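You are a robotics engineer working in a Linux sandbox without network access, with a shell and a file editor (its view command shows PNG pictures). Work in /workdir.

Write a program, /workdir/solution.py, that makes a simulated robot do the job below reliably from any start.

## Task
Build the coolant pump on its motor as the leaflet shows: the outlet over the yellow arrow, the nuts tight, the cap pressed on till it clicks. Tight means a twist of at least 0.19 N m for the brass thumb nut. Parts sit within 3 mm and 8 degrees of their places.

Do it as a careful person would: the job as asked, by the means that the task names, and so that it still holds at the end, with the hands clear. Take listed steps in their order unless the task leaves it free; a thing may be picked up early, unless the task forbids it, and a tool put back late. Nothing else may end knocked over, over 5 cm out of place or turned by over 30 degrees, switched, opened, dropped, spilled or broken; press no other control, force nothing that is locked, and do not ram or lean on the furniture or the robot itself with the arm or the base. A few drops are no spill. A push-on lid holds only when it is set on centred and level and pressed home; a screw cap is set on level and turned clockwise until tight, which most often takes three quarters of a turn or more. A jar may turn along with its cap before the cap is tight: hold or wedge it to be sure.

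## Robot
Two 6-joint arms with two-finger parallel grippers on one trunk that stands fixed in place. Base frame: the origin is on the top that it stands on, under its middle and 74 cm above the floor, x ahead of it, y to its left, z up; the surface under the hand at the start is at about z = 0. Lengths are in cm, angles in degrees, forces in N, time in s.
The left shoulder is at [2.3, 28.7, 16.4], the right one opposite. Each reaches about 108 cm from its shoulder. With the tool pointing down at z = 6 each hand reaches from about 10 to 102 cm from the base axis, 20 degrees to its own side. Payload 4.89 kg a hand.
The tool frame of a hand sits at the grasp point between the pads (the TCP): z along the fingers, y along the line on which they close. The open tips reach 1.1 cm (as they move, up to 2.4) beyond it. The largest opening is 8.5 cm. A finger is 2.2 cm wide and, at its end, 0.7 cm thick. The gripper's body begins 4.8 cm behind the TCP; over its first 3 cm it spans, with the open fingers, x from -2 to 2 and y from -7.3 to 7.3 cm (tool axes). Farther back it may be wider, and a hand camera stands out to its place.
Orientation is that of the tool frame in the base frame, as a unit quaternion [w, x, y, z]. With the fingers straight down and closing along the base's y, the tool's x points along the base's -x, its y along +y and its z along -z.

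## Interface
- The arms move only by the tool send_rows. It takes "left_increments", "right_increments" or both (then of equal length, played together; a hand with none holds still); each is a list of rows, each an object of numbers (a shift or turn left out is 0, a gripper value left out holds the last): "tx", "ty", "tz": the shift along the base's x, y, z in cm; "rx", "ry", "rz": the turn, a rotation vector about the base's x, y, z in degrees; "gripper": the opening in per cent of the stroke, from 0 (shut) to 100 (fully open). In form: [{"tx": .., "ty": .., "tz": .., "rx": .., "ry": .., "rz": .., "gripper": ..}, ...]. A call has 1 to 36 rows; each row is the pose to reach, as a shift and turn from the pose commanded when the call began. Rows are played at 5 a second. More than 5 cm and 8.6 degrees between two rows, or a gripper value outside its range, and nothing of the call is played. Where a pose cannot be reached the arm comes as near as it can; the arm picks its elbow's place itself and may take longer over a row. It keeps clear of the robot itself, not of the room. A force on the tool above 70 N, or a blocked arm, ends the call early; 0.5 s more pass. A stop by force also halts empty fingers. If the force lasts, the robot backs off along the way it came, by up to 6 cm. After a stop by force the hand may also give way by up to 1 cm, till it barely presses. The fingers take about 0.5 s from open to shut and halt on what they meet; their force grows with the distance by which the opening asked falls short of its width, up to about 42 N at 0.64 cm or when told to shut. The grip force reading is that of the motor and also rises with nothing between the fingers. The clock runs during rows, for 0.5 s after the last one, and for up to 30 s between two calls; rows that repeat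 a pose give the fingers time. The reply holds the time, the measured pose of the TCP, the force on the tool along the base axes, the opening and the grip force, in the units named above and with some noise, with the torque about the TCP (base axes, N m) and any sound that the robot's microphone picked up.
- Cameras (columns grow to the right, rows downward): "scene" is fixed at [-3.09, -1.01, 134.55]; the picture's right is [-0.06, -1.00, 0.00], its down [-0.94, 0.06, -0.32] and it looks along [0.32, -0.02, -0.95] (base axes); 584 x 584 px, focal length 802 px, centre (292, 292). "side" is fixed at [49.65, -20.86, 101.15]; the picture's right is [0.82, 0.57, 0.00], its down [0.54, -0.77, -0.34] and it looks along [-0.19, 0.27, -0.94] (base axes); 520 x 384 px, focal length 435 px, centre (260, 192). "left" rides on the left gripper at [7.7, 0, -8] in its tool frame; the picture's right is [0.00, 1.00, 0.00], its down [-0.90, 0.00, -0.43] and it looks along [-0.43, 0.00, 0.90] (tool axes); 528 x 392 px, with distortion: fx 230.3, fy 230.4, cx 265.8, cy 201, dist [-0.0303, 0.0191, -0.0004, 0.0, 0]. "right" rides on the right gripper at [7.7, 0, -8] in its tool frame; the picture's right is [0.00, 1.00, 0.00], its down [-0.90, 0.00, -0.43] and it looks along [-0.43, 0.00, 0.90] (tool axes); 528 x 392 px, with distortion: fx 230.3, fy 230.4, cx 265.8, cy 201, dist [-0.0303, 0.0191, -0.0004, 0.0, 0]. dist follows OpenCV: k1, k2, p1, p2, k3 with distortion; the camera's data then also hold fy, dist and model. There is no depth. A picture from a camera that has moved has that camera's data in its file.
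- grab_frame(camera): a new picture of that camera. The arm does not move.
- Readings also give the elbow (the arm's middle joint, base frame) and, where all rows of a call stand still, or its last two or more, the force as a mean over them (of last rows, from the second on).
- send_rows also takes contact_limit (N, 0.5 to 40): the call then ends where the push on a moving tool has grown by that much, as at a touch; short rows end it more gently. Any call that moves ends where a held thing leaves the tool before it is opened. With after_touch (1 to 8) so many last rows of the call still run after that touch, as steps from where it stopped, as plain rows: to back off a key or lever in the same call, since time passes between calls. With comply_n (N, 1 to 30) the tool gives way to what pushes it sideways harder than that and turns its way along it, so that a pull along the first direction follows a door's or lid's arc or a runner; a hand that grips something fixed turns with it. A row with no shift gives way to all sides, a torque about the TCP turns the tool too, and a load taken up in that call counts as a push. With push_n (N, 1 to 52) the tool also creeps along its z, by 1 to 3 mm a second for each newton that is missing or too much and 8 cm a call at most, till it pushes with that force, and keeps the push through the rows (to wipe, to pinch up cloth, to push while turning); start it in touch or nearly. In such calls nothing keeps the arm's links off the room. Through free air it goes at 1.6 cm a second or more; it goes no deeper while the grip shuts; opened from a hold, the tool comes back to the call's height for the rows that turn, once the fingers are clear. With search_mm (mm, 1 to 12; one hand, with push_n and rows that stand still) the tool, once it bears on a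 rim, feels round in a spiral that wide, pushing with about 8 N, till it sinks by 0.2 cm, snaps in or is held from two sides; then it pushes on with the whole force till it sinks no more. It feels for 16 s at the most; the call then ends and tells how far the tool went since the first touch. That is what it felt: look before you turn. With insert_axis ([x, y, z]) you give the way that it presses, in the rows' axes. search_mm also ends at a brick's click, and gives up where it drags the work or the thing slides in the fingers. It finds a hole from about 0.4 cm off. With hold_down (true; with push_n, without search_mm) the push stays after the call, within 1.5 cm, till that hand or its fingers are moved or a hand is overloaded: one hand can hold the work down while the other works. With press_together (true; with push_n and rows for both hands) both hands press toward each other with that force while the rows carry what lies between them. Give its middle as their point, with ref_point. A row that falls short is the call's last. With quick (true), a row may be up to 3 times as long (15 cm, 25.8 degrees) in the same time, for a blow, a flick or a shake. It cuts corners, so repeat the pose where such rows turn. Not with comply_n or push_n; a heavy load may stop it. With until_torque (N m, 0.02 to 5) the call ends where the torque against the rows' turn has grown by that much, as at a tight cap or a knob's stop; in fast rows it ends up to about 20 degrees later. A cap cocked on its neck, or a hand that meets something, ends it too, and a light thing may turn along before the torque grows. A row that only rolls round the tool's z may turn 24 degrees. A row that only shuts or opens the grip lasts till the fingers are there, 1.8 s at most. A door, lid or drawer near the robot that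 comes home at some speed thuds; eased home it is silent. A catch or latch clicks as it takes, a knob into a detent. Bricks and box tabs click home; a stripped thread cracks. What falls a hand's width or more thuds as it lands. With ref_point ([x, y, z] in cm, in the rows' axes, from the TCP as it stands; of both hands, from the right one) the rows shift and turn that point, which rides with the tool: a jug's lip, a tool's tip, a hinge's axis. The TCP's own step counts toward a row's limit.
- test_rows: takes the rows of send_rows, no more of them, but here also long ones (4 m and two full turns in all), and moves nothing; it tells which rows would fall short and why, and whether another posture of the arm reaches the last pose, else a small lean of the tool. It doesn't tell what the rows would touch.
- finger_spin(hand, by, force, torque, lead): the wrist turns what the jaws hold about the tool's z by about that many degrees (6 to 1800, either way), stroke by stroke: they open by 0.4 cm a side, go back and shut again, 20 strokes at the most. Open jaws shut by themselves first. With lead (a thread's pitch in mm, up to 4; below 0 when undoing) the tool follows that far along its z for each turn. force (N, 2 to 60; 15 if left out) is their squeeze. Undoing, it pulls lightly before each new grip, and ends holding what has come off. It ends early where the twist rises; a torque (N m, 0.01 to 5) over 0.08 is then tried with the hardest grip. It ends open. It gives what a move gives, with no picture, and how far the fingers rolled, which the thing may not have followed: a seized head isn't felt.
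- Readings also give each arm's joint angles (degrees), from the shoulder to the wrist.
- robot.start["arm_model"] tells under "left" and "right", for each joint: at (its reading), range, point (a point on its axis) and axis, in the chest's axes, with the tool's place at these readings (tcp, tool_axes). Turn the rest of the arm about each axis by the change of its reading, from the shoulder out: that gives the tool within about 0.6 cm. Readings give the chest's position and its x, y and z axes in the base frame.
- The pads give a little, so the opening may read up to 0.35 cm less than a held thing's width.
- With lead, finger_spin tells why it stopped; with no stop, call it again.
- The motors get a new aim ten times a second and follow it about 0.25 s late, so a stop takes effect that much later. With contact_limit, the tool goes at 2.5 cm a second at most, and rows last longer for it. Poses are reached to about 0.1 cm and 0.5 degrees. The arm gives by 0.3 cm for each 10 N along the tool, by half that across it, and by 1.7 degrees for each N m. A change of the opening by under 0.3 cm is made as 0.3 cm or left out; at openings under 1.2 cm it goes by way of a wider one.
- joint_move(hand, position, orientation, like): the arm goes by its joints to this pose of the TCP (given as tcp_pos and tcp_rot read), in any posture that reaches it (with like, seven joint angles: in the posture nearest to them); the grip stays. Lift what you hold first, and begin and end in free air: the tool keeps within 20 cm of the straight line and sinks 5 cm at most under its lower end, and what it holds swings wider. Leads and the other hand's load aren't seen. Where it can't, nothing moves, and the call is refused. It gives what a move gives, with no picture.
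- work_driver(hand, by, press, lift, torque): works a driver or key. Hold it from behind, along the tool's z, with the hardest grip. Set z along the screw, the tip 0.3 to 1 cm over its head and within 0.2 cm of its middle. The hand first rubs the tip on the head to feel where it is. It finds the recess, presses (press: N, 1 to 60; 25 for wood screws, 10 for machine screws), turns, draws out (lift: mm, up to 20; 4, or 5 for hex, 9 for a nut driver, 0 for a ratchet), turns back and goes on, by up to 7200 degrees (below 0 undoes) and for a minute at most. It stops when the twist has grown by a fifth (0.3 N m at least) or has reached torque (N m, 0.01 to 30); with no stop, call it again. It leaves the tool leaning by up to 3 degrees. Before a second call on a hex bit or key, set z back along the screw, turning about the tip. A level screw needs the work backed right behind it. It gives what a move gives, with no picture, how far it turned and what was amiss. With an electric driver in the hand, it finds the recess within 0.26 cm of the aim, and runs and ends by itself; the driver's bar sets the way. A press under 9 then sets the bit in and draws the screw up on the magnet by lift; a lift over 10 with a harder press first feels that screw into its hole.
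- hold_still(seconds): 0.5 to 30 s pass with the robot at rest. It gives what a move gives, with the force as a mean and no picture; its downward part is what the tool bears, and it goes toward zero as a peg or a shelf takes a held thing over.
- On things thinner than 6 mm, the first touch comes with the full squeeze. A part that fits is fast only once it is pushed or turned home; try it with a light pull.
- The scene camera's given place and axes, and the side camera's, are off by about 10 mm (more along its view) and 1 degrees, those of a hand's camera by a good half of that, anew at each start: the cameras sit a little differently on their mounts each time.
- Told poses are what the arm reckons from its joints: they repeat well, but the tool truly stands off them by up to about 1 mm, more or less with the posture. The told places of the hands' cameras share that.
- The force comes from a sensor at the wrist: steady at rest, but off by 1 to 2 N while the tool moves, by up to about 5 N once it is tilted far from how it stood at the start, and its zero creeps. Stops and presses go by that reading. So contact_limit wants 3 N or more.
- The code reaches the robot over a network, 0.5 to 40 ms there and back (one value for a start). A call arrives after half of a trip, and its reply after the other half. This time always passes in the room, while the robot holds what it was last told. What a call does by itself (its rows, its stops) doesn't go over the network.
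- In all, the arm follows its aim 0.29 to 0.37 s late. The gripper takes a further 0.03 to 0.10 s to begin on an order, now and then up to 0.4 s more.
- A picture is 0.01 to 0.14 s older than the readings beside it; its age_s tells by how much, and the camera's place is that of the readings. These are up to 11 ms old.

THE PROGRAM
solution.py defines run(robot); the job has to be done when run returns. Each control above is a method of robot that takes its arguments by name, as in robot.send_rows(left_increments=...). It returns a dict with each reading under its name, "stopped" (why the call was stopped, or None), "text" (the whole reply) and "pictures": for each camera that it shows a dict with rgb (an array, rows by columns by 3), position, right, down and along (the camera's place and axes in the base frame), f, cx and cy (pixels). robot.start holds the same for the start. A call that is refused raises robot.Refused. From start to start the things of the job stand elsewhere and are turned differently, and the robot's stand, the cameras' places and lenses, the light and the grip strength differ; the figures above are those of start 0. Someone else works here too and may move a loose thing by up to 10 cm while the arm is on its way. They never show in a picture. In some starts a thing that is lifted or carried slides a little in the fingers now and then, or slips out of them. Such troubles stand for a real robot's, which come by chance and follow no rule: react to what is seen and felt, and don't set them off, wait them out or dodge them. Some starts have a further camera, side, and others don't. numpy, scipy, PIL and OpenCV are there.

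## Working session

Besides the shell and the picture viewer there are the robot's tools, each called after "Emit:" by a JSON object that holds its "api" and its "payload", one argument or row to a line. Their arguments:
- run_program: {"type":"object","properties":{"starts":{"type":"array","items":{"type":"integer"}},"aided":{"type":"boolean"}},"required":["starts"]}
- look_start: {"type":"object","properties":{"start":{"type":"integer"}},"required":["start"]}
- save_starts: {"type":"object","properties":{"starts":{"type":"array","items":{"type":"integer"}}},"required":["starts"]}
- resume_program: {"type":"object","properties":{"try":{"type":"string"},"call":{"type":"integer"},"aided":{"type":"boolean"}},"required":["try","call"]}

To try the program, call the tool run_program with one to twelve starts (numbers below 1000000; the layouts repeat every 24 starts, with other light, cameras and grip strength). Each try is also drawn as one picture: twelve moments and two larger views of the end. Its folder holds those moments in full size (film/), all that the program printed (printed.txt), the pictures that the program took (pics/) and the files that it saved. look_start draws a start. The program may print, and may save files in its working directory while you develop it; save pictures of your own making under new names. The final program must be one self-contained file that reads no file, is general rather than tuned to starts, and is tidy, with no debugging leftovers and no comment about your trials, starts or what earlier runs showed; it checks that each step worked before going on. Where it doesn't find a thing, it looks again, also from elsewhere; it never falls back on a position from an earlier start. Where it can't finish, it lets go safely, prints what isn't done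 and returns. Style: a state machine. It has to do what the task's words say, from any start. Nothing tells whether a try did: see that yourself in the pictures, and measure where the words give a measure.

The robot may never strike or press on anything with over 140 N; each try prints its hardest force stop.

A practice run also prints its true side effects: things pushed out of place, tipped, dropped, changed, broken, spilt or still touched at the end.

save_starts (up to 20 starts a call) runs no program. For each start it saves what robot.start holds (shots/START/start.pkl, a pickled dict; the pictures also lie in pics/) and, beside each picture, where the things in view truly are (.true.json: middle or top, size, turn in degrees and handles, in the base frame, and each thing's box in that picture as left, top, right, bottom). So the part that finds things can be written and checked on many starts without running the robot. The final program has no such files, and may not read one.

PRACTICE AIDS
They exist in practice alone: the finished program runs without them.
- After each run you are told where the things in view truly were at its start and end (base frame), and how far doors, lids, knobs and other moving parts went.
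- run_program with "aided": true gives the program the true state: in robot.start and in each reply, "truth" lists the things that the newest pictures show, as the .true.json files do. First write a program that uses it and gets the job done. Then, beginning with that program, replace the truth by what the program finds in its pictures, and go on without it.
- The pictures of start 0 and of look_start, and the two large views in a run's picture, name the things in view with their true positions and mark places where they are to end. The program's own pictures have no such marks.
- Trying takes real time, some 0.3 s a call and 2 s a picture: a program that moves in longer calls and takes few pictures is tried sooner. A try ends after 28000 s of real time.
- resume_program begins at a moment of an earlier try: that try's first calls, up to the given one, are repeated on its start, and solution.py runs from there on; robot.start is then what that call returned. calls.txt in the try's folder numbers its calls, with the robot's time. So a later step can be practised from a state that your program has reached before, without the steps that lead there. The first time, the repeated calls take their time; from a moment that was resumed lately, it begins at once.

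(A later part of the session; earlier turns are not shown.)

```bash
cd /workdir; cat src/c_pictures.py src/d_shapes.py
```

```text
# ---------------------------------------------------------------- pictures

COLOURS = {'light': ((-0.07, 0.07), (-0.09, 0.09), (-0.5, 1)),
           'dark': ((-0.12, 0.12), (-0.15, 0.15), (-9, -0.4)),
           'yellow': ((-0.08, 0.25), (0.33, 9), (-0.9, 1)),
           'brass': ((-0.02, 0.19), (0.08, 0.75), (-1.3, 1)),
           'orange': ((0.25, 9), (0.3, 9), (-2, 1)),
           'red': ((0.2, 9), (-0.3, 0.36), (-2.5, 0.2)),
           'green': ((-9, -0.17), (0.03, 9), (-2.5, 0.2)),
           'blue': ((-0.35, -0.04), (-0.45, -0.07), (-1.5, -0.1))}


def picture_axes(picture):
    axes = np.array([picture['right'], picture['down'], picture['along']], float).T
    return Rotation.from_matrix(axes).as_matrix()


class Mount:
    """Where a camera sits on its hand: as told, plus an error that is found from pictures."""

    def __init__(self, picture, tcp, rot):
        self.place = (np.array(picture['position']) - tcp) @ rot
        self.axes = rot.T @ picture_axes(picture)
        self.error = np.zeros(6)
        self.tint = np.zeros(3)


def finger_solids(width):
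    """What the fingers hide, in the tool frame."""
    tip, half = finger_reach(width), width / 2
    solids = []
    for side in (-1, 1):
        pad = corners((-1.2, 1.2), (half - 0.05, half + 1.1), (tip - 4, tip + 0.08))
        joint = corners((-1.5, 1.5), (half - 0.2, half + 2.4), (tip - 4.2,))
        link = corners((-2, 2), (half - 0.7, half + 4.4), (tip - 4.6, tip - 6.5))
        root = corners((-2, 2), (0.5, 7.4), (-8,))
        solids += [Solid(points * [1, side, 1])
                   for points in (pad, np.vstack([pad[2::4] - 0.3 * UP, joint]),
                                  np.vstack([link, root]))]
    return solids


class View:
    """A picture of a hand camera, with the pose of the hand that took it."""

    def __init__(self, picture, mount, tcp, width, arms):
        self.rgb = np.ascontiguousarray(picture['rgb'])
        self.smooth = cv2.GaussianBlur(self.rgb.astype(np.float32), (0, 0), 0.55)
        self.logs = np.log(self.smooth + 4)
        self.mount, self.tcp, self.width, self.arms = mount, tcp, width, arms
        self.rot = picture_axes(picture) @ mount.axes.T
        self.focal = np.array([picture['f'], picture.get('fy', picture['f'])])
        self.centre = np.array([picture['cx'], picture['cy']]) - 0.5
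        self.dist = np.array(picture.get('dist', np.zeros(5)), float)
        self.size = np.array(self.rgb.shape[1::-1])
        self.fingers = finger_solids(width)

    @property
    def eye(self):
        return self.tcp + self.rot @ (self.mount.place + self.mount.error[:3])

    @property
    def axes(self):
        return self.rot @ self.mount.axes @ spin(self.mount.error[3:])

    def project(self, points):
        local = (points - self.eye) @ self.axes
        flat = np.clip(local[..., :2] / np.maximum(local[..., 2:], 1e-3), -3, 3)
        k1, k2, p1, p2, k3 = self.dist
        r2 = (flat ** 2).sum(-1, keepdims=True)
        gain = 1 + r2 * (k1 + r2 * (k2 + r2 * k3)) + 2 * (flat @ [p2, p1])[..., None]
        return (flat * gain + r2 * [p2, p1]) * self.focal + self.centre

    def bearings(self, pixels):
        """Unit rays of pixels in the camera's own frame."""
        flat = ((np.asarray(pixels, float) - self.centre) / self.focal).reshape(-1, 1, 2)
        flat = cv2.undistortPoints(flat, np.eye(3), self.dist).reshape(-1, 2)
        rays = np.c_[flat, np.ones(len(flat))]
        return rays / norm(rays, axis=1, keepdims=True)

    def on_plane(self, pixels, z):
        rays = self.bearings(pixels) @ self.axes.T
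        return self.eye + rays * (z - self.eye[2]) / np.minimum(rays[:, 2:], -0.05)

    def inside(self, pixels):
        return np.all((pixels > 3) & (pixels < self.size - 4), -1)

    def sees(self, points, screens):
        """Which points are in the picture and hidden neither by the robot nor by a screen."""
        eye = self.eye
        seen = self.inside(self.project(points))
        for screen in [*screens, *POST]:
            seen &= ~screen.hides(points, eye)
        for finger in self.fingers:
            seen &= ~finger.hides((points - self.tcp) @ self.rot, (eye - self.tcp) @ self.rot)
        rays, (centres, radii) = (points - eye)[:, None], self.arms
        share = np.clip((rays * (centres - eye)).sum(-1) / (rays ** 2).sum(-1), 0, 1)
        return seen & (norm(eye + share[..., None] * rays - centres, axis=-1) > radii).all(1)

    def table_logs(self):
        """Colour of the table: of the brighter half of what the robot leaves free."""
        logs = self.logs[~self.robot_mask][::7]
        low, high = np.percentile(logs[:, 1], [55, 92])
        return np.median(logs[(logs[:, 1] >= low) & (logs[:, 1] <= high)], 0)

    @cached_property
    def tones(self):
        """Per pixel: redness, yellowness and brightness, as logarithms against the table's."""
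        logs = self.logs - np.float32(self.mount.tint + self.table_logs()[1])
        return logs @ np.float32([[1, 0, 0], [-1, 1, 1], [0, -1, 0]])

    def share(self, colour):
        """Per pixel, from 0 to 1: how well it fits one of the COLOURS."""
        low, high = np.float32(COLOURS[colour]).T
        depth = np.minimum(self.tones - low, high - self.tones) / np.float32([0.07, 0.09, 0.2])
        return np.clip(depth + 0.5, 0, 1).prod(-1)

    @cached_property
    def robot_mask(self):
        """The pixels that show the fingers, the arms or the post."""
        mask = np.zeros(self.rgb.shape[:2], np.uint8)
        outlines = [self.tcp + solid.points @ self.rot.T for solid in self.fingers]
        shell = Solid.BEVELS / norm(Solid.BEVELS, axis=1, keepdims=True)
        outlines += [centre + 1.1 * radius * shell for centre, radius in zip(*self.arms)]
        for points in outlines + [solid.points for solid in POST]:
            self.paint(mask, points)
        return cv2.dilate(mask, np.ones((5, 5), np.uint8)) > 0

    def paint(self, mask, points):
        """Marks the pixels that the convex hull of some points covers."""
        depth = (points - self.eye) @ self.axes[:, 2] - 2
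        front, back = depth > 0, depth <= 0
        if front.any():
            share = (depth[front, None] / (depth[front, None] - depth[back]))[..., None]
            cuts = points[front, None] + share * (points[back] - points[front, None])
            local = (np.vstack([points[front], cuts.reshape(-1, 3)]) - self.eye) @ self.axes
            pixels = local[:, :2] / local[:, 2:] * self.focal + self.centre
            cv2.fillConvexPoly(mask, cv2.convexHull(pixels.round().astype(np.int32)), 1)


def match_features(views):
    """Pairs of rays (view, ray, view, ray) to the same bit of texture."""
    sift = cv2.SIFT_create(900, contrastThreshold=0.012, enable_precise_upscale=True)
    found = []
    for view in views:
        grey = cv2.cvtColor(view.rgb, cv2.COLOR_RGB2GRAY)
        keys, traits = sift.detectAndCompute(grey, (~view.robot_mask).astype(np.uint8))
        found.append((view.bearings([key.pt for key in keys]), traits) if len(keys) > 5 else None)
    pairs = []
    for a, b in itertools.combinations([i for i, item in enumerate(found) if item], 2):
        for best, second in cv2.BFMatcher().knnMatch(found[a][1], found[b][1], 2):
            if best.distance < 0.8 * second.distance:
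                pairs.append((a, *found[a][0][best.queryIdx], b, *found[b][0][best.trainIdx]))
    return np.reshape(pairs, (-1, 2, 4))


def triangulate(views, pairs):
    """Where pairs of rays meet, by how many pixels they miss, and pixels per cm of height."""
    index = pairs[..., 0].astype(int)
    eyes = np.array([view.eye for view in views])[index]
    rays = np.einsum('nkij,nkj->nki', np.array([view.axes for view in views])[index], pairs[..., 1:])
    normal = np.cross(rays[:, 0], rays[:, 1])
    sine = norm(normal, axis=1) + 1e-9
    base = eyes[:, 1] - eyes[:, 0]
    ranges = (np.cross(base[:, None], rays[:, ::-1]) * normal[:, None]).sum(-1) / sine[:, None] ** 2
    scale = views[0].focal[0] / np.clip(norm(ranges, axis=1), 20, 150) * (ranges.min(1) > 10)
    miss = (base * normal).sum(1) / sine * scale + 99 * (scale == 0)
    return (eyes + ranges[..., None] * rays).mean(1), miss, sine * scale


def calibrate(views):
    """Corrects the cameras' mounts so that the views agree. Returns the points seen twice."""
    pairs = match_features(views)
    mounts = list(dict.fromkeys(view.mount for view in views))

    def residuals(errors, chosen):
        for mount, error in zip(mounts, errors.reshape(-1, 6)):
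            mount.error = error
        return np.r_[triangulate(views, chosen)[1], errors * np.tile([1, 1, 8, 1, 1, 1], len(mounts))]

    for gate in (12., 4., 1.5, 1.):
        points, miss, sharpness = triangulate(views, pairs)
        good = pairs[(np.abs(miss) < gate) & (sharpness > 0.4) & (points[:, 2] > -8)]
        errors = np.concatenate([mount.error for mount in mounts])
        residuals(least_squares(residuals, errors, args=(good,), loss='soft_l1',
                                f_scale=gate / 4).x, good)
    for mount in mounts:
        table = np.array([view.table_logs() for view in views if view.mount is mount])
        mount.tint = np.median(table - table[:, 1:2], 0)
    points, miss, sharpness = triangulate(views, pairs)
    return points[(np.abs(miss) < 0.8) & (sharpness > 0.8)]


def find_leaflet(points):
    """Solids for the leaflet, which leans back by 30 degrees, and for the wall behind it."""
    points = points[(points[:, 2] > 2) & (points[:, 2] < 27) & (norm(points, axis=1) < 120)]

    def on_sheet(yaw):
        feet = points @ polar(1, yaw, -np.tan(np.radians(30)))
        close = np.abs(feet[:, None] - feet) < 0.6
        best = close[close.sum(1).argmax()]
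        return best.sum(), yaw, np.median(feet[best]), best

    count, yaw, foot, chosen = max(map(on_sheet, range(-90, 91)), key=lambda item: item[0])
    if count < 30:
        raise Setback('the leaflet was not found')
    left, right = np.percentile(points[chosen] @ polar(1, yaw + 90), [1, 99])
    ends = min(right - 40.5, left - 2.5), max(left + 40.5, right + 2.5)
    frame, back = turn('z', yaw).T, foot + 19.5
    sheet = np.vstack([corners((foot - 0.7, back), ends, (0,)),
                       corners((foot + 14.6, foot + 16.2), ends, (27,))])
    wall = corners((back + 1, back + 40), (-120, 120), (0, 150))
    return Solid(sheet @ frame), Solid(wall @ frame)


# ---------------------------------------------------------------- shapes of the things

def tube(inner, outer, low, high, colour=None, at=(0., 0.)):
    return at_height(at, 0), inner, outer, low, high, colour


def slab(outline, low, high, colour=None, yaw=0.):
    """A convex prism; its outline runs counter-clockwise."""
    return np.array([(x, y, 0.) for x, y in outline]) @ turn('z', yaw).T, low, high, colour


def bar(start, end, half):
    return (start, -half), (end, -half), (end, half), (start, half)


class Shape:
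    """Upright tubes and slabs, with the origin at the foot. The first tube is the main one."""

    def __init__(self, tubes, slabs=(), lone=False):
        self.tubes, self.slabs = list(tubes), list(slabs)
        self.blocks = [Solid(np.vstack([0.98 * outline + 0.02 * outline.mean(0) + z * UP
                                        for z in (low, high - 0.02)]))
                       for outline, low, high, _ in slabs]
        self.hulls = [drum(at, outer, low, high) for at, _, outer, low, high, _ in tubes]
        self.hulls += [block.points for block in self.blocks]
        self.height = max(hull[:, 2].max() for hull in self.hulls)
        self.radius = max(norm(hull[:, :2], axis=1).max() for hull in self.hulls)
        self.round = not slabs and not any(at.any() for at, *_ in tubes)
        rims, feet, swatches = [], [], []
        for at, inner, outer, low, high, colour in tubes:
            rims += self.circle(at, outer, high) + self.circle(at, inner, high)
            feet += self.circle(at, outer, low) + self.circle(at, inner, low)
            for share in (0.3, 0.7) if outer - inner > 1 else (0.5,):
                ring = self.circle(at, inner + share * (outer - inner), high)[::3]
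                swatches += [(point, colour, 1) for point, _ in ring if colour]
        for outline, _, high, colour in slabs:
            for a, b in zip(outline, np.roll(outline, -1, 0)):
                count = int(np.clip(3 * norm(b - a), 3, 20))
                points = a + (b - a) * (np.arange(count)[:, None] + 0.5) / count + high * UP
                rims += [(point, (b - a) / norm(b - a)) for point in points]
                middle = outline.mean(0) + high * UP
                swatches += [(0.6 * point + 0.4 * middle, colour, 1) for point in points if colour]
        self.edges = np.array(rims + feet)
        self.rims = np.array(rims)[~self.hides(np.array(rims)[:, 0], 1e4 * UP)]
        seen = ~self.hides(np.array([point for point, _, _ in swatches]), 1e4 * UP)
        self.swatches = list(itertools.compress(swatches, seen))
        if lone:
            at, _, outer, _, high, colour = tubes[0]
            self.swatches += [(point, colour, -1)
                              for point, _ in self.circle(at, outer + 1.1, high)[::3]]

    @staticmethod
    def circle(at, radius, z):
        count = int(np.clip(26 * radius, 12, 60)) if radius else 0
        return [(at + polar(radius, a, z), polar(1, a + 90))
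                for a in np.linspace(0, 360, count, endpoint=False)]

    def hides(self, points, eye):
        """Which points it hides from an eye; all in its own frame."""
        rays = eye - points
        hidden = np.zeros(len(points), bool)
        climb = np.where(np.abs(rays[:, 2]) < 1e-6, 1e-6, rays[:, 2])
        for at, inner, outer, low, high, _ in self.tubes:
            ends = np.sort([(z - points[:, 2]) / climb for z in (low + 0.02, high - 0.02)], 0)
            first, last = np.maximum(ends[0], 0), np.minimum(ends[1], 1)
            flat, drift = (points - at)[:, :2], rays[:, :2]
            nearest = np.clip(-(flat * drift).sum(1) / ((drift ** 2).sum(1) + 1e-9), first, last)
            least, *outmost = (norm(flat + t[:, None] * drift, axis=1)
                               for t in (nearest, first, last))
            hidden |= (first < last) & (least < outer - 0.02) & (
                np.maximum(*outmost) > (inner + 0.02 if inner else -1))
        for block in self.blocks:
            hidden |= block.hides(points, eye)
        return hidden

    def outline(self, eye):
        """Points and tangents of the edges and flanks that an eye sees."""
        edges = [self.edges]
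        for at, _, outer, low, high, _ in self.tubes:
            away = (eye - at)[:2]
            half = np.degrees(np.arccos(min(1., outer / max(norm(away), 1e-6))))
            heights = np.linspace(low, high, int(min(5 * (high - low), 14)) + 2)[1:-1]
            edges += [[(at + polar(outer, heading(away) + sign * half, z), UP)]
                      for sign in (-1, 1) for z in heights]
        edges = np.vstack(edges)
        return edges[~self.hides(edges[:, 0], eye)].transpose(1, 0, 2)


LUGS = (60, 180, 300)
STUDS = [polar(4.5, angle) for angle in LUGS]
MOTOR = Shape(
    [tube(1.83, 3.1, 11.6, 12.5, 'light'), tube(0, 4.2, 0, 8.8), tube(1.83, 2.9, 8.8, 11.6)]
    + [tube(0, 0.29, 12.5, 17.8, at=stud) for stud in STUDS],
    [slab(bar(2.9, 5.27, 0.77), 11.6, 12.5, 'light', angle) for angle in LUGS]
    + [slab(((4.4, -1.09), (6.04, 0), (4.4, 1.09)), 11.3, 11.48, 'yellow'),
       slab(bar(3, 4.45, 0.52), 11.3, 11.48, 'yellow')])
REAR = Shape([tube(1.46, 2.9, 3, 3.52, 'light'), tube(2.21, 2.4, 3.52, 4.1),
              tube(1.46, 1.71, 0, 3), tube(0.5, 0.78, 0.3, 0.92), tube(0, 1.71, 0, 0.3)])
SPINDLE = Shape([tube(0, 0.4, 0, 5.6, 'light')])
RING = Shape([tube(0.46, 0.92, 0, 0.5, 'dark')], lone=True)
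IMPELLER = Shape([tube(0.44, 2.1, 2.05, 2.19, 'green'), tube(0.44, 0.8, 2.19, 3),
                  tube(0.44, 1.32, 0, 2.05)], lone=True)
SEAL = Shape([tube(2.44, 2.83, 0.14, 0.26, 'red')], lone=True)
FRONT = Shape([tube(0.7, 2.86, 0, 2.6, 'dark'), tube(0.76, 1.07, 2.6, 4.6, 'dark')]
              + [tube(0.34, 0.766, 0, 2.6, 'dark', stud) for stud in STUDS],
              [slab(bar(3.5, 4.8, 0.81), 0.6, 1.5, 'yellow'), slab(bar(4.8, 6.3, 0.7), 0.6, 1.5)])
NUT = Shape([tube(0.3, 1.2, 0.5, 1.5, 'brass'), tube(0.3, 0.7, 0, 0.5)], lone=True)
STRAINER = Shape([tube(0.6, 1.03, 1.28, 2.1, 'brass'), tube(0, 0.62, 0, 2.1)], lone=True)
CAP = Shape([tube(0, 1.37, 0.3, 1.75, 'orange'), tube(1.08, 1.45, 0, 0.3)], lone=True)
BOARD = Shape([tube(0.4, 0.9, 0.45, 2.1, at=(-4, 0)), tube(0.75, 1.1, 0.45, 1.2, at=(-8.3, 0))],
              [slab(bar(-11, 11, 4), 0, 0.45, 'blue')])


def assembly(pieces):
    """One shape made of others, each with its foot at some point."""
    return Shape([(at + at_height(foot, 0), inner, outer, low + foot[2], high + foot[2], colour)
                  for shape, foot in pieces for at, inner, outer, low, high, colour in shape.tubes],
                 [(outline + at_height(foot, 0), low + foot[2], high + foot[2], colour)
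                  for shape, foot in pieces for outline, low, high, colour in shape.slabs])


@dataclass(eq=False)
class Thing:
    """A shape at a pose."""
    shape: Shape
    pos: np.ndarray
    rot: np.ndarray = field(default_factory=lambda: np.eye(3))

    @property
    def yaw(self):
        return heading(self.rot[:, 0])

    @property
    def tilt(self):
        return np.degrees(np.arccos(np.clip(self.rot[2, 2], -1, 1)))

    def point(self, local):
        return self.pos + local @ self.rot.T

    def local(self, point):
        return (point - self.pos) @ self.rot

    def hides(self, points, eye):
        return self.shape.hides(self.local(points), self.local(eye))

    def hull(self):
        return self.point(np.vstack(self.shape.hulls))

    def seen_from(self, pos, rot):
        """The same thing, in the frame of a tool at this pose."""
        return Thing(self.shape, (self.pos - pos) @ rot, rot.T @ self.rot)

    def carried(self, pos, rot):
        """Where a thing that is given in the tool's frame is, with the tool at this pose."""
        return Thing(self.shape, pos + rot @ self.pos, rot @ self.rot)

    def tool_for(self, pos, rot):
        """The pose of the tool that brings a thing, given in the tool's frame, to this pose."""
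        return pos - rot @ self.rot.T @ self.pos, rot @ self.rot.T
```

```bash
cd /workdir; cat src/e_finding.py src/f_table.py; cat dev/devrun.py
```

```text
# ---------------------------------------------------------------- finding and measuring

class Plan:
    """Views laid over each other as seen from above, to search them for upright shapes."""

    def __init__(self, views, low, high, step, screens=()):
        self.views, self.step, self.layers, self.maps = views, step, {}, {}
        self.grid = np.stack(np.meshgrid(*(np.arange(a, b, step) for a, b in zip(low, high)),
                                         [0.], indexing='ij'), -1)[:, :, 0]
        self.free = []
        for view in views:
            mask = view.robot_mask.astype(np.uint8)
            for points in screens:
                view.paint(mask, points)
            self.free.append(np.float32(mask == 0))

    def fuse(self, z, make):
        """Mean over the views of what make(view, warp) gives at a height."""
        if z not in self.layers:
            self.layers[z] = [np.float32(view.project(self.grid + z * UP)) for view in self.views]
        total, count = 0, 0
        for view, free, pixels in zip(self.views, self.free, self.layers[z]):
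            def warp(image):
                return cv2.remap(image, pixels, None, cv2.INTER_LINEAR, None, cv2.BORDER_REPLICATE)
            weight = warp(free) * view.inside(pixels)
            total, count = total + weight * make(view, warp), count + weight
        return total / np.maximum(count, min(1.6, len(self.views)))

    def layer(self, z, colour=None):
        """A colour's share, or the edges' direction as a doubled complex angle."""
        def direction(view, warp):
            dx, dy = np.gradient(cv2.GaussianBlur(warp(view.logs), (0, 0), 0.6), axis=(0, 1))
            parts = np.dstack([(dx * dx - dy * dy).mean(-1), (2 * dx * dy).mean(-1),
                               (dx * dx + dy * dy).mean(-1)])
            parts = cv2.GaussianBlur(parts, (0, 0), 0.7)
            return (parts[..., 0] + 1j * parts[..., 1]) / (parts[..., 2] + 0.022 ** 2)

        key = round(z, 1), colour
        if key not in self.maps:
            layer = self.fuse(key[0], (lambda v, warp: warp(v.share(colour))) if colour else direction)
            self.maps[key] = np.pad(layer, int(14 / self.step))
        return self.maps[key]

    def scores(self, shape, z, yaw, window):
        """For each cell of a window: how well edges and colours fit the shape standing there."""
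        rot, pad = turn('z', yaw), int(14 / self.step)

        def under(point, colour=None):
            i, j = np.rint((rot @ point)[:2] / self.step).astype(int) + pad
            return self.layer(z + point[2], colour)[i:, j:][window]

        edges = sum((under(point) * -complex(*(rot @ way)[:2]).conjugate() ** 2).real
                    for point, way in shape.rims) / len(shape.rims)
        groups = {}
        for point, colour, sign in shape.swatches:
            groups.setdefault((colour, sign), []).append(under(point, colour))
        fits = [np.mean(group, 0) for (_, sign), group in groups.items() if sign > 0]
        halo = sum(np.mean(group, 0) for (_, sign), group in groups.items() if sign < 0)
        return np.sqrt(np.maximum(edges, 0) * np.maximum(np.mean(fits, 0) - halo, 0))

    def search(self, shape, z=0., count=1, taken=()):
        """The best places of a shape, apart from each other and from things already taken."""
        whole = tuple(slice(0, n) for n in self.grid.shape[:2])
        yaws = [0] if shape.round else range(0, 360, 10)
        score = np.max([self.scores(shape, z, yaw, whole) for yaw in yaws], 0)
        for thing in taken:
            score[Solid(thing.hull()).distance(self.grid + (thing.pos[2] + 0.2) * UP) < 0.5] = 0
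        found = []
        for _ in range(count):
            i, j = np.unravel_index(score.argmax(), score.shape)
            window = slice(max(i - 3, 0), i + 4), slice(max(j - 3, 0), j + 4)
            cells = self.grid[window]
            window = tuple(slice(s.start, s.start + n) for s, n in zip(window, cells.shape))
            yaws = [0] if shape.round else range(0, 360, 3)
            near = np.array([self.scores(shape, z, yaw, window) for yaw in yaws])
            k, a, b = np.unravel_index(near.argmax(), near.shape)
            if score[i, j] > 0:
                found.append((near.max(), Thing(shape, cells[a, b] + z * UP, turn('z', yaws[k]))))
            score[norm(self.grid - self.grid[i, j], axis=-1) < 1.7 * shape.radius] = 0
        return found


def trace(thing, view, window, screens):
    """Looks across a thing's outline for edges.

    Gives the points, how each one's move shows across its edge, how many pixels away the edge
    lies, and the edge's strength from 0 to 1.
    """
    points, ways = thing.shape.outline(thing.local(view.eye))
    points, ways = thing.point(points), ways @ thing.rot.T
    seen = view.sees(points, screens)
    points, ways = points[seen], ways[seen]
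    pixels = view.project(points)
    slopes = (view.project(points[:, None] + 0.01 * np.eye(3)) - pixels[:, None]) / 0.01
    along = np.einsum('ni,nij->nj', ways, slopes)
    along /= norm(along, axis=1, keepdims=True) + 1e-9
    across = along[:, ::-1] * [-1, 1]
    steps = np.arange(-window - 0.75, window + 0.76, 0.25)
    probes = (pixels[:, None, None] + across[:, None, None] * steps[:, None, None]
              + along[:, None, None] * np.array([[-1], [0], [1]]))
    profile = np.stack([ndimage.map_coordinates(view.smooth[..., c], probes.T[::-1], order=1,
                                                mode='nearest').T.mean(-1) for c in range(3)], -1)
    rise = norm(profile[:, 4:] - profile[:, :-4], axis=-1)
    before, peak, after, steps = rise[:, :-2], rise[:, 1:-1], rise[:, 2:], steps[3:-3]
    merit = ((peak >= before) & (peak > after)) * peak * np.exp(-(steps / window) ** 2)
    best = np.arange(len(points)), merit.argmax(1)
    offset = steps[best[1]] + 0.125 * np.clip(
        (before - after)[best] / np.minimum((before - 2 * peak + after)[best], -1e-6), -1, 1)
    strength = np.clip((peak[best] - 4) / 12, 0, 1) * (merit[best] > 0)
    return points, np.einsum('nij,nj->ni', slopes, across), offset, strength


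SLIDING = np.array([1, 1, 0, 0, 0, 10.])


def fit(things, views, freedom=SLIDING, windows=(3, 2, 1.5, 1.25), screens=(), mount_freedom=None):
    """Moves things until their outlines lie on the edges in the views.

    freedom tells how far each may be off along and about its own axes; with mount_freedom the
    cameras are corrected too. Returns, per thing, the share of its outline that was confirmed.
    """
    mounts = list(dict.fromkeys(view.mount for view in views)) if mount_freedom is not None else []
    spread = np.concatenate([freedom * [1, 1, 1, 1, 1, not thing.shape.round] for thing in things]
                            + [mount_freedom] * len(mounts))
    moved = np.zeros(len(spread))
    for window in windows:
        blocks, offsets, strengths, owners = [], [], [], []
        for (k, thing), view in itertools.product(enumerate(things), views):
            points, slopes, offset, strength = trace(
                thing, view, window, [other for other in screens if other is not thing])
            block = np.zeros((len(points), len(things) + len(mounts), 6))
            block[:, k] = np.c_[slopes @ thing.rot,
                                np.radians(np.cross(points - thing.pos, slopes)) @ thing.rot]
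            if mounts:
                block[:, len(things) + mounts.index(view.mount)] = -np.c_[
                    slopes @ view.rot, np.radians(np.cross(points - view.eye, slopes)) @ view.axes]
            blocks.append(block.reshape(len(points), len(spread)) * spread)
            offsets.append(offset)
            strengths.append(strength)
            owners.append(np.full(len(points), k))
        rows, offsets, strengths, owners = map(np.concatenate, (blocks, offsets, strengths, owners))
        step, miss = np.zeros(len(spread)), offsets
        for scale in (window, window / 2, 0.5, 0.4):
            weighted = rows.T * strengths / (1 + (miss / scale) ** 2)
            step = np.linalg.solve(weighted @ rows + np.eye(len(spread)), weighted @ offsets - moved)
            miss = offsets - rows @ step
        moved += step
        changes = (step * spread).reshape(-1, 6)
        for thing, change in zip(things, changes):
            thing.pos, thing.rot = thing.point(change[:3]), thing.rot @ spin(change[3:])
        for mount, change in zip(mounts, changes[len(things):]):
            mount.error = mount.error + change
    confirmed = strengths * (np.abs(miss) < 0.6)
    return [confirmed[owners == k].sum() / max((owners == k).sum(), 25) for k in range(len(things))]


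def colour_match(thing, view, screens=()):
    """How well the picture has the thing's colours where its top would be, from 0 to 1."""
    points, colours = zip(*(swatch[:2] for swatch in thing.shape.swatches if swatch[2] > 0))
    points, colours = thing.point(np.array(points)), np.array(colours)
    seen = view.sees(points, [thing, *screens])
    pixels = view.project(points).round().astype(int)
    shares = [view.share(colour)[tuple(pixels[seen & (colours == colour)].T[::-1])]
              for colour in set(colours)]
    return np.concatenate(shares).sum() / max(seen.sum(), 2)


def confirm(thing, view, screens=(), **options):
    """Fits a thing to a view. Returns the share of its outline found, or 0 if it is not there."""
    share, = fit([thing], [view], screens=screens, **options)
    return share * (share > 0.6 or share > 0.25 and colour_match(thing, view, screens) > 0.3)


# ---------------------------------------------------------------- what stands on the table

@dataclass(eq=False)
class Part:
    """A part of the pump. The heights are those of its foot."""
    name: str
    shape: Shape
    width: float            # of the place where the fingers take it
    tip: float              # how far over its foot the finger tips are then
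    entry: float            # where it meets the pump on its way down
    release: float          # where it is let go
    seat: np.ndarray        # where it comes to rest, in the motor's frame
    home: tuple = None      # its place on the parts board, if it has one
    thing: Thing = None     # where it is, while it is loose
    fitted: bool = False
    fast: bool = False      # tightened or clicked home


def pump_parts():
    """The parts in the order of the leaflet."""
    nuts = [Part(f'thumb nut {k + 1}', NUT, 2.43, 0.6, 17.8, 16.75, at_height(stud, 16.7))
            for k, stud in enumerate(STUDS)]
    return [Part('rear casing', REAR, 5.7, 3.05, 12.5, 9.55, 9.55 * UP),
            Part('spindle', SPINDLE, 0.8, 4.4, 13.7, 9.9, 9.9 * UP, (-4, 0, 0.6)),
            Part('lower thrust ring', RING, 1.82, 0.02, 15.5, 14.3, 10.65 * UP, (0.5, 2.1, 1.4)),
            Part('impeller', IMPELLER, 4.17, 2., 15.5, 11.75, 11.2 * UP),
            Part('upper thrust ring', RING, 1.82, 0.02, 15.5, 14.3, 14.2 * UP, (0.5, -2.1, 1.4)),
            Part('seal', SEAL, 0.55, -0.1, 14.2, 14.2, 13.1 * UP, (7, 0, 1.4)),
            Part('front casing', FRONT, 2.15, 2.8, 17.8, 13.5, 13.5 * UP),
            *nuts,
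            Part('strainer', STRAINER, 2.1, 1.4, 18.1, 16.85, 16.8 * UP),
            Part('cap', CAP, 2.72, 0.9, 18.9, 17.3, 17.3 * UP)]


class Table:
    """What is known of the things on the table; it keeps the cell's obstacles up to date."""
    AREA = (-14, -62), (74, 62)
    LEAST_SCORE = {REAR: 0.6, MOTOR: 0.4}
    MOUNT_FREEDOM = np.array([0.3, 0.3, 0.5, 0.3, 0.3, 0.3])

    def __init__(self, cell):
        self.cell = cell
        self.parts = pump_parts()
        self.nuts = [part for part in self.parts if part.shape is NUT]
        self.pump = self.board = self.sheet = None
        cell.solids['leaflet'] = [Solid(corners((35, 95), (-40, 50), (0, 27)))]

    def things(self, but=None):
        every = [self.pump, self.board] + [part.thing for part in self.parts]
        return [thing for thing in every if thing and thing is not but]

    def missing(self):
        return ['motor'] * (not self.pump) + [
            part.name for part in self.parts if not (part.thing or part.fitted)]

    def pump_shape(self):
        return assembly([(MOTOR, 0 * UP)] + [(p.shape, p.seat) for p in self.parts if p.fitted])

    def update(self):
        """Renews the obstacles."""
        solids = self.cell.solids
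        for part in self.parts:
            solids[part.name] = [Solid(part.thing.hull())] if part.thing else []
        solids['board'] = [Solid(self.board.hull())] if self.board else []
        if self.pump:
            solids['pump'] = [Solid(np.vstack([self.pump.hull(), drum(self.pump.pos, 6.6, 0, 7)]))]
            for nut in self.nuts:
                solids['stud of ' + nut.name] = [Solid(drum(
                    self.pump.point(nut.seat), 1.2 if nut.fitted else 0.3, 12.5, 17.9))]

    def find(self, plan, shape, z=0., count=1):
        """Things of a shape that are not known yet, the clearest first."""
        found = plan.search(shape, z, count, self.things())
        return [thing for score, thing in found if score > self.LEAST_SCORE.get(shape, 0.33)]

    def read(self, views, low, high, mount_freedom=None):
        """Searches part of the table for whatever is missing."""
        def plan():
            screens = [self.sheet.points] + ([self.pump.hull()] if self.pump else [])
            return Plan(views, low, high, 0.25, screens)

        known = self.things()
        if not self.pump:
            self.pump = next(iter(self.find(plan(), self.pump_shape())), None)
        layout = plan()
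        if not self.board:
            self.board = next(iter(self.find(layout, BOARD)), None)
        wanted = [part for part in self.parts if not (part.thing or part.fitted)]
        for part in sorted(wanted, key=lambda part: -part.shape.radius):
            if part.shape not in (NUT, STRAINER) and not part.home:
                part.thing = next(iter(self.find(layout, part.shape)), None)
        found = [thing for thing in self.things() if thing not in known]
        if found:
            fit(found, views, screens=self.things(), mount_freedom=mount_freedom)
        brass = [part for part in wanted if part.shape in (NUT, STRAINER)]
        if brass:
            self.sort_brass(brass, plan(), views)

    def sort_brass(self, parts, plan, views):
        """Nuts and strainer look alike from afar; their outlines tell them apart."""
        options = []
        for shape in (NUT, STRAINER):
            for thing in self.find(plan, shape, count=len(parts) + 2):
                options.append((fit([thing], views, screens=self.things())[0], thing))
        places = []
        for share, thing in sorted(options, key=lambda option: -option[0]):
            if share > 0.35 and all(norm(thing.pos - place) > 2.2 for place in places):
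                places.append(thing.pos)
                part = next((p for p in parts if p.shape is thing.shape and not p.thing), None)
                if part:
                    part.thing = thing

    def survey(self, views):
        """Calibrates the cameras on views of the whole table, and finds the things in them."""
        if not self.sheet:
            self.sheet, wall = find_leaflet(calibrate(views))
            self.cell.solids['leaflet'] = [self.sheet, wall]
        self.read(views, *self.AREA, self.MOUNT_FREEDOM)
        self.place_board_parts()

    def place_board_parts(self):
        for part in self.parts:
            if part.home and self.board and not part.fitted:
                part.thing = Thing(part.shape, self.board.point(np.array(part.home)), self.board.rot)
        self.update()

    def measure(self, thing, view, span=0., screens=()):
        """Finds a thing where it was taken to be, or within a span of that, in a close view."""
        screens = self.things(but=thing) + list(screens)
        trials = [replace(thing)]
        if span:
            span += thing.shape.radius
            plan = Plan([view], thing.pos[:2] - span, thing.pos[:2] + span, 0.15)
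            trials += [found for _, found in plan.search(thing.shape, thing.pos[2])]
        shares = [confirm(trial, view, screens, windows=(4, 2.5, 1.5, 1.25)) for trial in trials]
        if not any(shares):
            return False
        best = trials[np.argmax(shares)]
        thing.pos, thing.rot = best.pos, best.rot
        self.update()
        return True
"""Development wrapper: logs, checkpoints, resume."""
import sys,pickle,time,io,traceback,os,glob
import numpy as np
import pump as P
np.set_printoptions(suppress=True,precision=2,linewidth=200)
SH={k:v for k,v in vars(P).items() if isinstance(v,P.Shape)}
SN={id(v):k for k,v in SH.items()}
TN=dict(MOTOR='pump motor',REAR='white rear casing',SPINDLE='ceramic spindle',RING='carbon thrust ring',IMPELLER='green impeller',SEAL='red casing seal',FRONT='black front casing',STRAINER='brass inlet strainer',NUT='brass thumb nut',CAP='orange inlet cap',BOARD='pump parts board')
class Pk(pickle.Pickler):
    def persistent_id(s,o):
        if isinstance(o,P.Shape) and id(o) in SN: return SN[id(o)]
        if isinstance(o,Spy): return 'robot'
class Un(pickle.Unpickler):
    robot=None
    def persistent_load(s,k): return s.robot if k=='robot' else SH[k]
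def f(x):
    if isinstance(x,(float,np.floating)): return f'{x:.2f}'
    if isinstance(x,(list,tuple)): return '['+' '.join(map(f,x))+']'
    if isinstance(x,np.ndarray): return f(x.tolist())
    return str(x)
class Spy:
    def __init__(s,robot):
        s.r=robot; s.start=robot.start; s.Refused=robot.Refused; s.n=0; s.t=0; s.truth=robot.start.get('truth'); s.out=open('log.txt','w',buffering=1); s.t0=time.time()
    def log(s,*a): print(f'{s.n:4d} {s.t:6.1f}',*map(f,a),file=s.out)
    def __getattr__(s,name):
        def call(**k):
            try: r=getattr(s.r,name)(**k)
            finally: s.n+=1
            s.t=r.get('time_s',s.t)
            if r.get('pictures') and r.get('truth'): s.truth=r['truth']
            if name not in('grab_frame','test_rows'):
                h='left' if 'left_increments' in k or k.get('hand')=='left' else 'right'
                rows=k.get(h+'_increments',[]); o={a:b for a,b in k.items() if 'increments' not in a}
                extra=[l for l in r['text'].splitlines() if any(w in l.lower() for w in('sound','heard','click','thud','crack','micro','short'))]
                s.log('   >',h[0],len(rows),{a:round(b,2) for a,b in rows[-1].items() if abs(b)>.005} if rows else name,o or '',r[h+'_tcp_pos'],'F',r[h+'_ft_force'],'Tz',r[h+'_ft_torque'][2],'w',r[h+'_gripper_width'],(r['stopped'] or '')[:60],*extra)
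            elif name=='test_rows' and 'fall short' in r['text']: s.log('   test',r['text'][:200].replace('\n',' '))
            return r
        return call
    def true(s,shape,pos):
        n=TN.get(SN.get(id(shape),'MOTOR')); T=s.truth['things'] if isinstance(s.truth,dict) else s.truth
        c=[t for t in T or [] if t['name']==n]
        if not c: return ''
        t=min(c,key=lambda t:np.linalg.norm(np.array(t['centre'])-pos)); p=np.array(t['centre'],float); y=t['yaw']
        if n=='pump motor': p-=P.turn('z',y)@[-.65,.55,0]; y+=30
        if 'front' in n: p-=P.turn('z',y)@[.54,1.11,0]; y+=30
        return f"true {p[0]:.2f} {p[1]:.2f} z{t['foot_top_z']} yaw {y:.0f} tilt {t['tilt']}"
def setup(robot):
    spy=Spy(robot); rec=[]
    fit0,search0,look0=P.fit,P.Plan.search,P.Hand.look
    def fit(things,views,*a,**k):
        before=[t.pos.copy() for t in things]; q=fit0(things,views,*a,**k)
        for t,b,x in zip(things,before,q): spy.log('  fit',SN.get(id(t.shape),'PUMP'),f'{len(views)}v q',x,t.pos,'moved',t.pos-b,'yaw',t.yaw,'tilt',t.tilt,spy.true(t.shape,t.pos))
        if k.get('mount_freedom') is not None: spy.log('  mounts',*[m.error for m in dict.fromkeys(v.mount for v in views)])
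        return q
    def search(self,shape,*a,**k):
        r=search0(self,shape,*a,**k); spy.log('  search',SN.get(id(shape),'PUMP'),*[f'{s:.2f}@{t.pos[0]:.1f},{t.pos[1]:.1f}' for s,t in r]); return r
    def look(self):
        v=look0(self); spy.log('  look',self.name)
        d=dict(vars(v)); d.pop('smooth'); d.pop('logs'); d.pop('fingers'); d['mount']=dict(vars(v.mount)); d['truth']=spy.truth
        os.makedirs('views',exist_ok=True); pickle.dump(d,open(f'views/{spy.n:04d}.pkl','wb')); return v
    cm0=P.colour_match
    def cm(t,*a,**k):
        r=cm0(t,*a,**k); spy.log('  colour',SN.get(id(t.shape),'PUMP'),r); return r
    P.colour_match=cm
    P.fit,P.Plan.search,P.Hand.look=fit,search,look
    P.Job.note=lambda self,*a:spy.log('  note',*a)
    def wrap(name):
        m=getattr(P.Job,name)
        def g(self):
            spy.log('STATE',name,self.part.name if self.part else '',self.hand.name,f'real {time.time()-spy.t0:.0f}')
            os.makedirs('ck',exist_ok=True); Pk(open(f'ck/{spy.n:04d}_{name}.pkl','wb')).dump({k:(v.__name__ if callable(v) else v) for k,v in vars(self).items()})
            if STOP and STOP(self,name): raise SystemExit
            try: return m(self)
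            except P.Setback as e: spy.log('SETBACK',type(e).__name__,e); raise
        g.__name__=name; setattr(P.Job,name,g)
    for name in STATES:
        if hasattr(P.Job,name): wrap(name)
    return spy
STATES='survey choose pick place check run_down tighten press_cap search finish give_up recover put_down set_upright mend'.split()
STOP=None
def run(robot,resume=None,body=None):
    spy=setup(robot)
    try:
        if resume:
            fn,=glob.glob(f'/workdir/runs/{resume}*.pkl'); u=Un(open(fn,'rb')); u.robot=spy
            job=P.Job.__new__(P.Job); vars(job).update(u.load()); spy.n=int(os.path.basename(fn)[:4])
            if body: body(job,spy)
            else: job.run(getattr(job,os.path.basename(fn)[5:-4]))
        elif body: body(P.Job(spy),spy)
        else: P.Job(spy).run()
    except SystemExit: pass
    except Exception:
        spy.log(traceback.format_exc()); print(traceback.format_exc().splitlines()[-1])
    spy.log('END',f'real {time.time()-spy.t0:.0f}')
```

```bash
cd /workdir/runs; ls | tail; ls 026_start21; tail -40 026_start21/log.txt | cut -c1-260
```

```text
024_start0
024_start1
024_start18
025_start0
025_start1
025_start18
025_start21
026_start0
026_start18
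026_start21
calls.txt
ck
film
film.png
log.txt
pics
printed.txt
solution.py
views
 394  582.8    > l 16 {'tz': -0.09, 'rz': -330.0} {'until_torque': 0.09} [23.02 -35.61 19.14] F [0.80 -0.10 1.40] Tz -0.12 w 2.35 stopped in row 14 (left hand): the torque grew by the amount
 395  584.0    > l 1 {'gripper': 38.82}  [23.02 -35.61 19.13] F [-0.20 -0.30 1.40] Tz 0.04 w 3.29 
 396  585.1    > l 2 {'tz': 4.0}  [23.01 -35.62 23.15] F [-0.60 -0.10 0.40] Tz 0.04 w 3.29 
 398  585.1 Traceback (most recent call last):
  File "/workdir/dev/devrun.py", line 90, in run
    else: P.Job(spy).run()
          ~~~~~~~~~~~~~~^^
  File "/workdir/dev/pump.py", line 1171, in run
    state = state()
  File "/workdir/dev/devrun.py", line 73, in g
    try: return m(self)
                ~^^^^^^
  File "/workdir/dev/pump.py", line 1441, in run_down
    self.reach_nut(nut, span[0])
    ~~~~~~~~~~~~~~^^^^^^^^^^^^^^
  File "/workdir/dev/pump.py", line 1421, in reach_nut
    hand.travel(self.nut_grip(nut) + 4 * UP, rot, 3.3)
    ~~~~~~~~~~~^^^^^^^^^^^^^^^^^^^^^^^^^^^^^^^^^^^^^^^
  File "/workdir/dev/pump.py", line 358, in travel
    return self.play(poses, width)
           ~~~~~~~~~^^^^^^^^^^^^^^
  File "/workdir/dev/pump.py", line 282, in play
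    self.send(self.rows(poses[:count]), width)
    ~~~~~~~~~^^^^^^^^^^^^^^^^^^^^^^^^^^^^^^^^^
  File "/workdir/dev/pump.py", line 261, in send
    reply = self.cell.call('send_rows', **{self.name + '_increments': rows}, **options)
  File "/workdir/dev/pump.py", line 390, in call
    self.reply = getattr(self.robot, control)(**arguments)
                 ~~~~~~~~~~~~~~~~~~~~~~~~~~~~^^^^^^^^^^^^^
  File "/workdir/dev/devrun.py", line 27, in call
    try: r=getattr(s.r,name)(**k)
           ~~~~~~~~~~~~~~~~~^^^^^
           ~~~~~~~~~~~~^^
Refused: row 1 steps farther than a row can; nothing moved

 398  585.1 END real 1096
```

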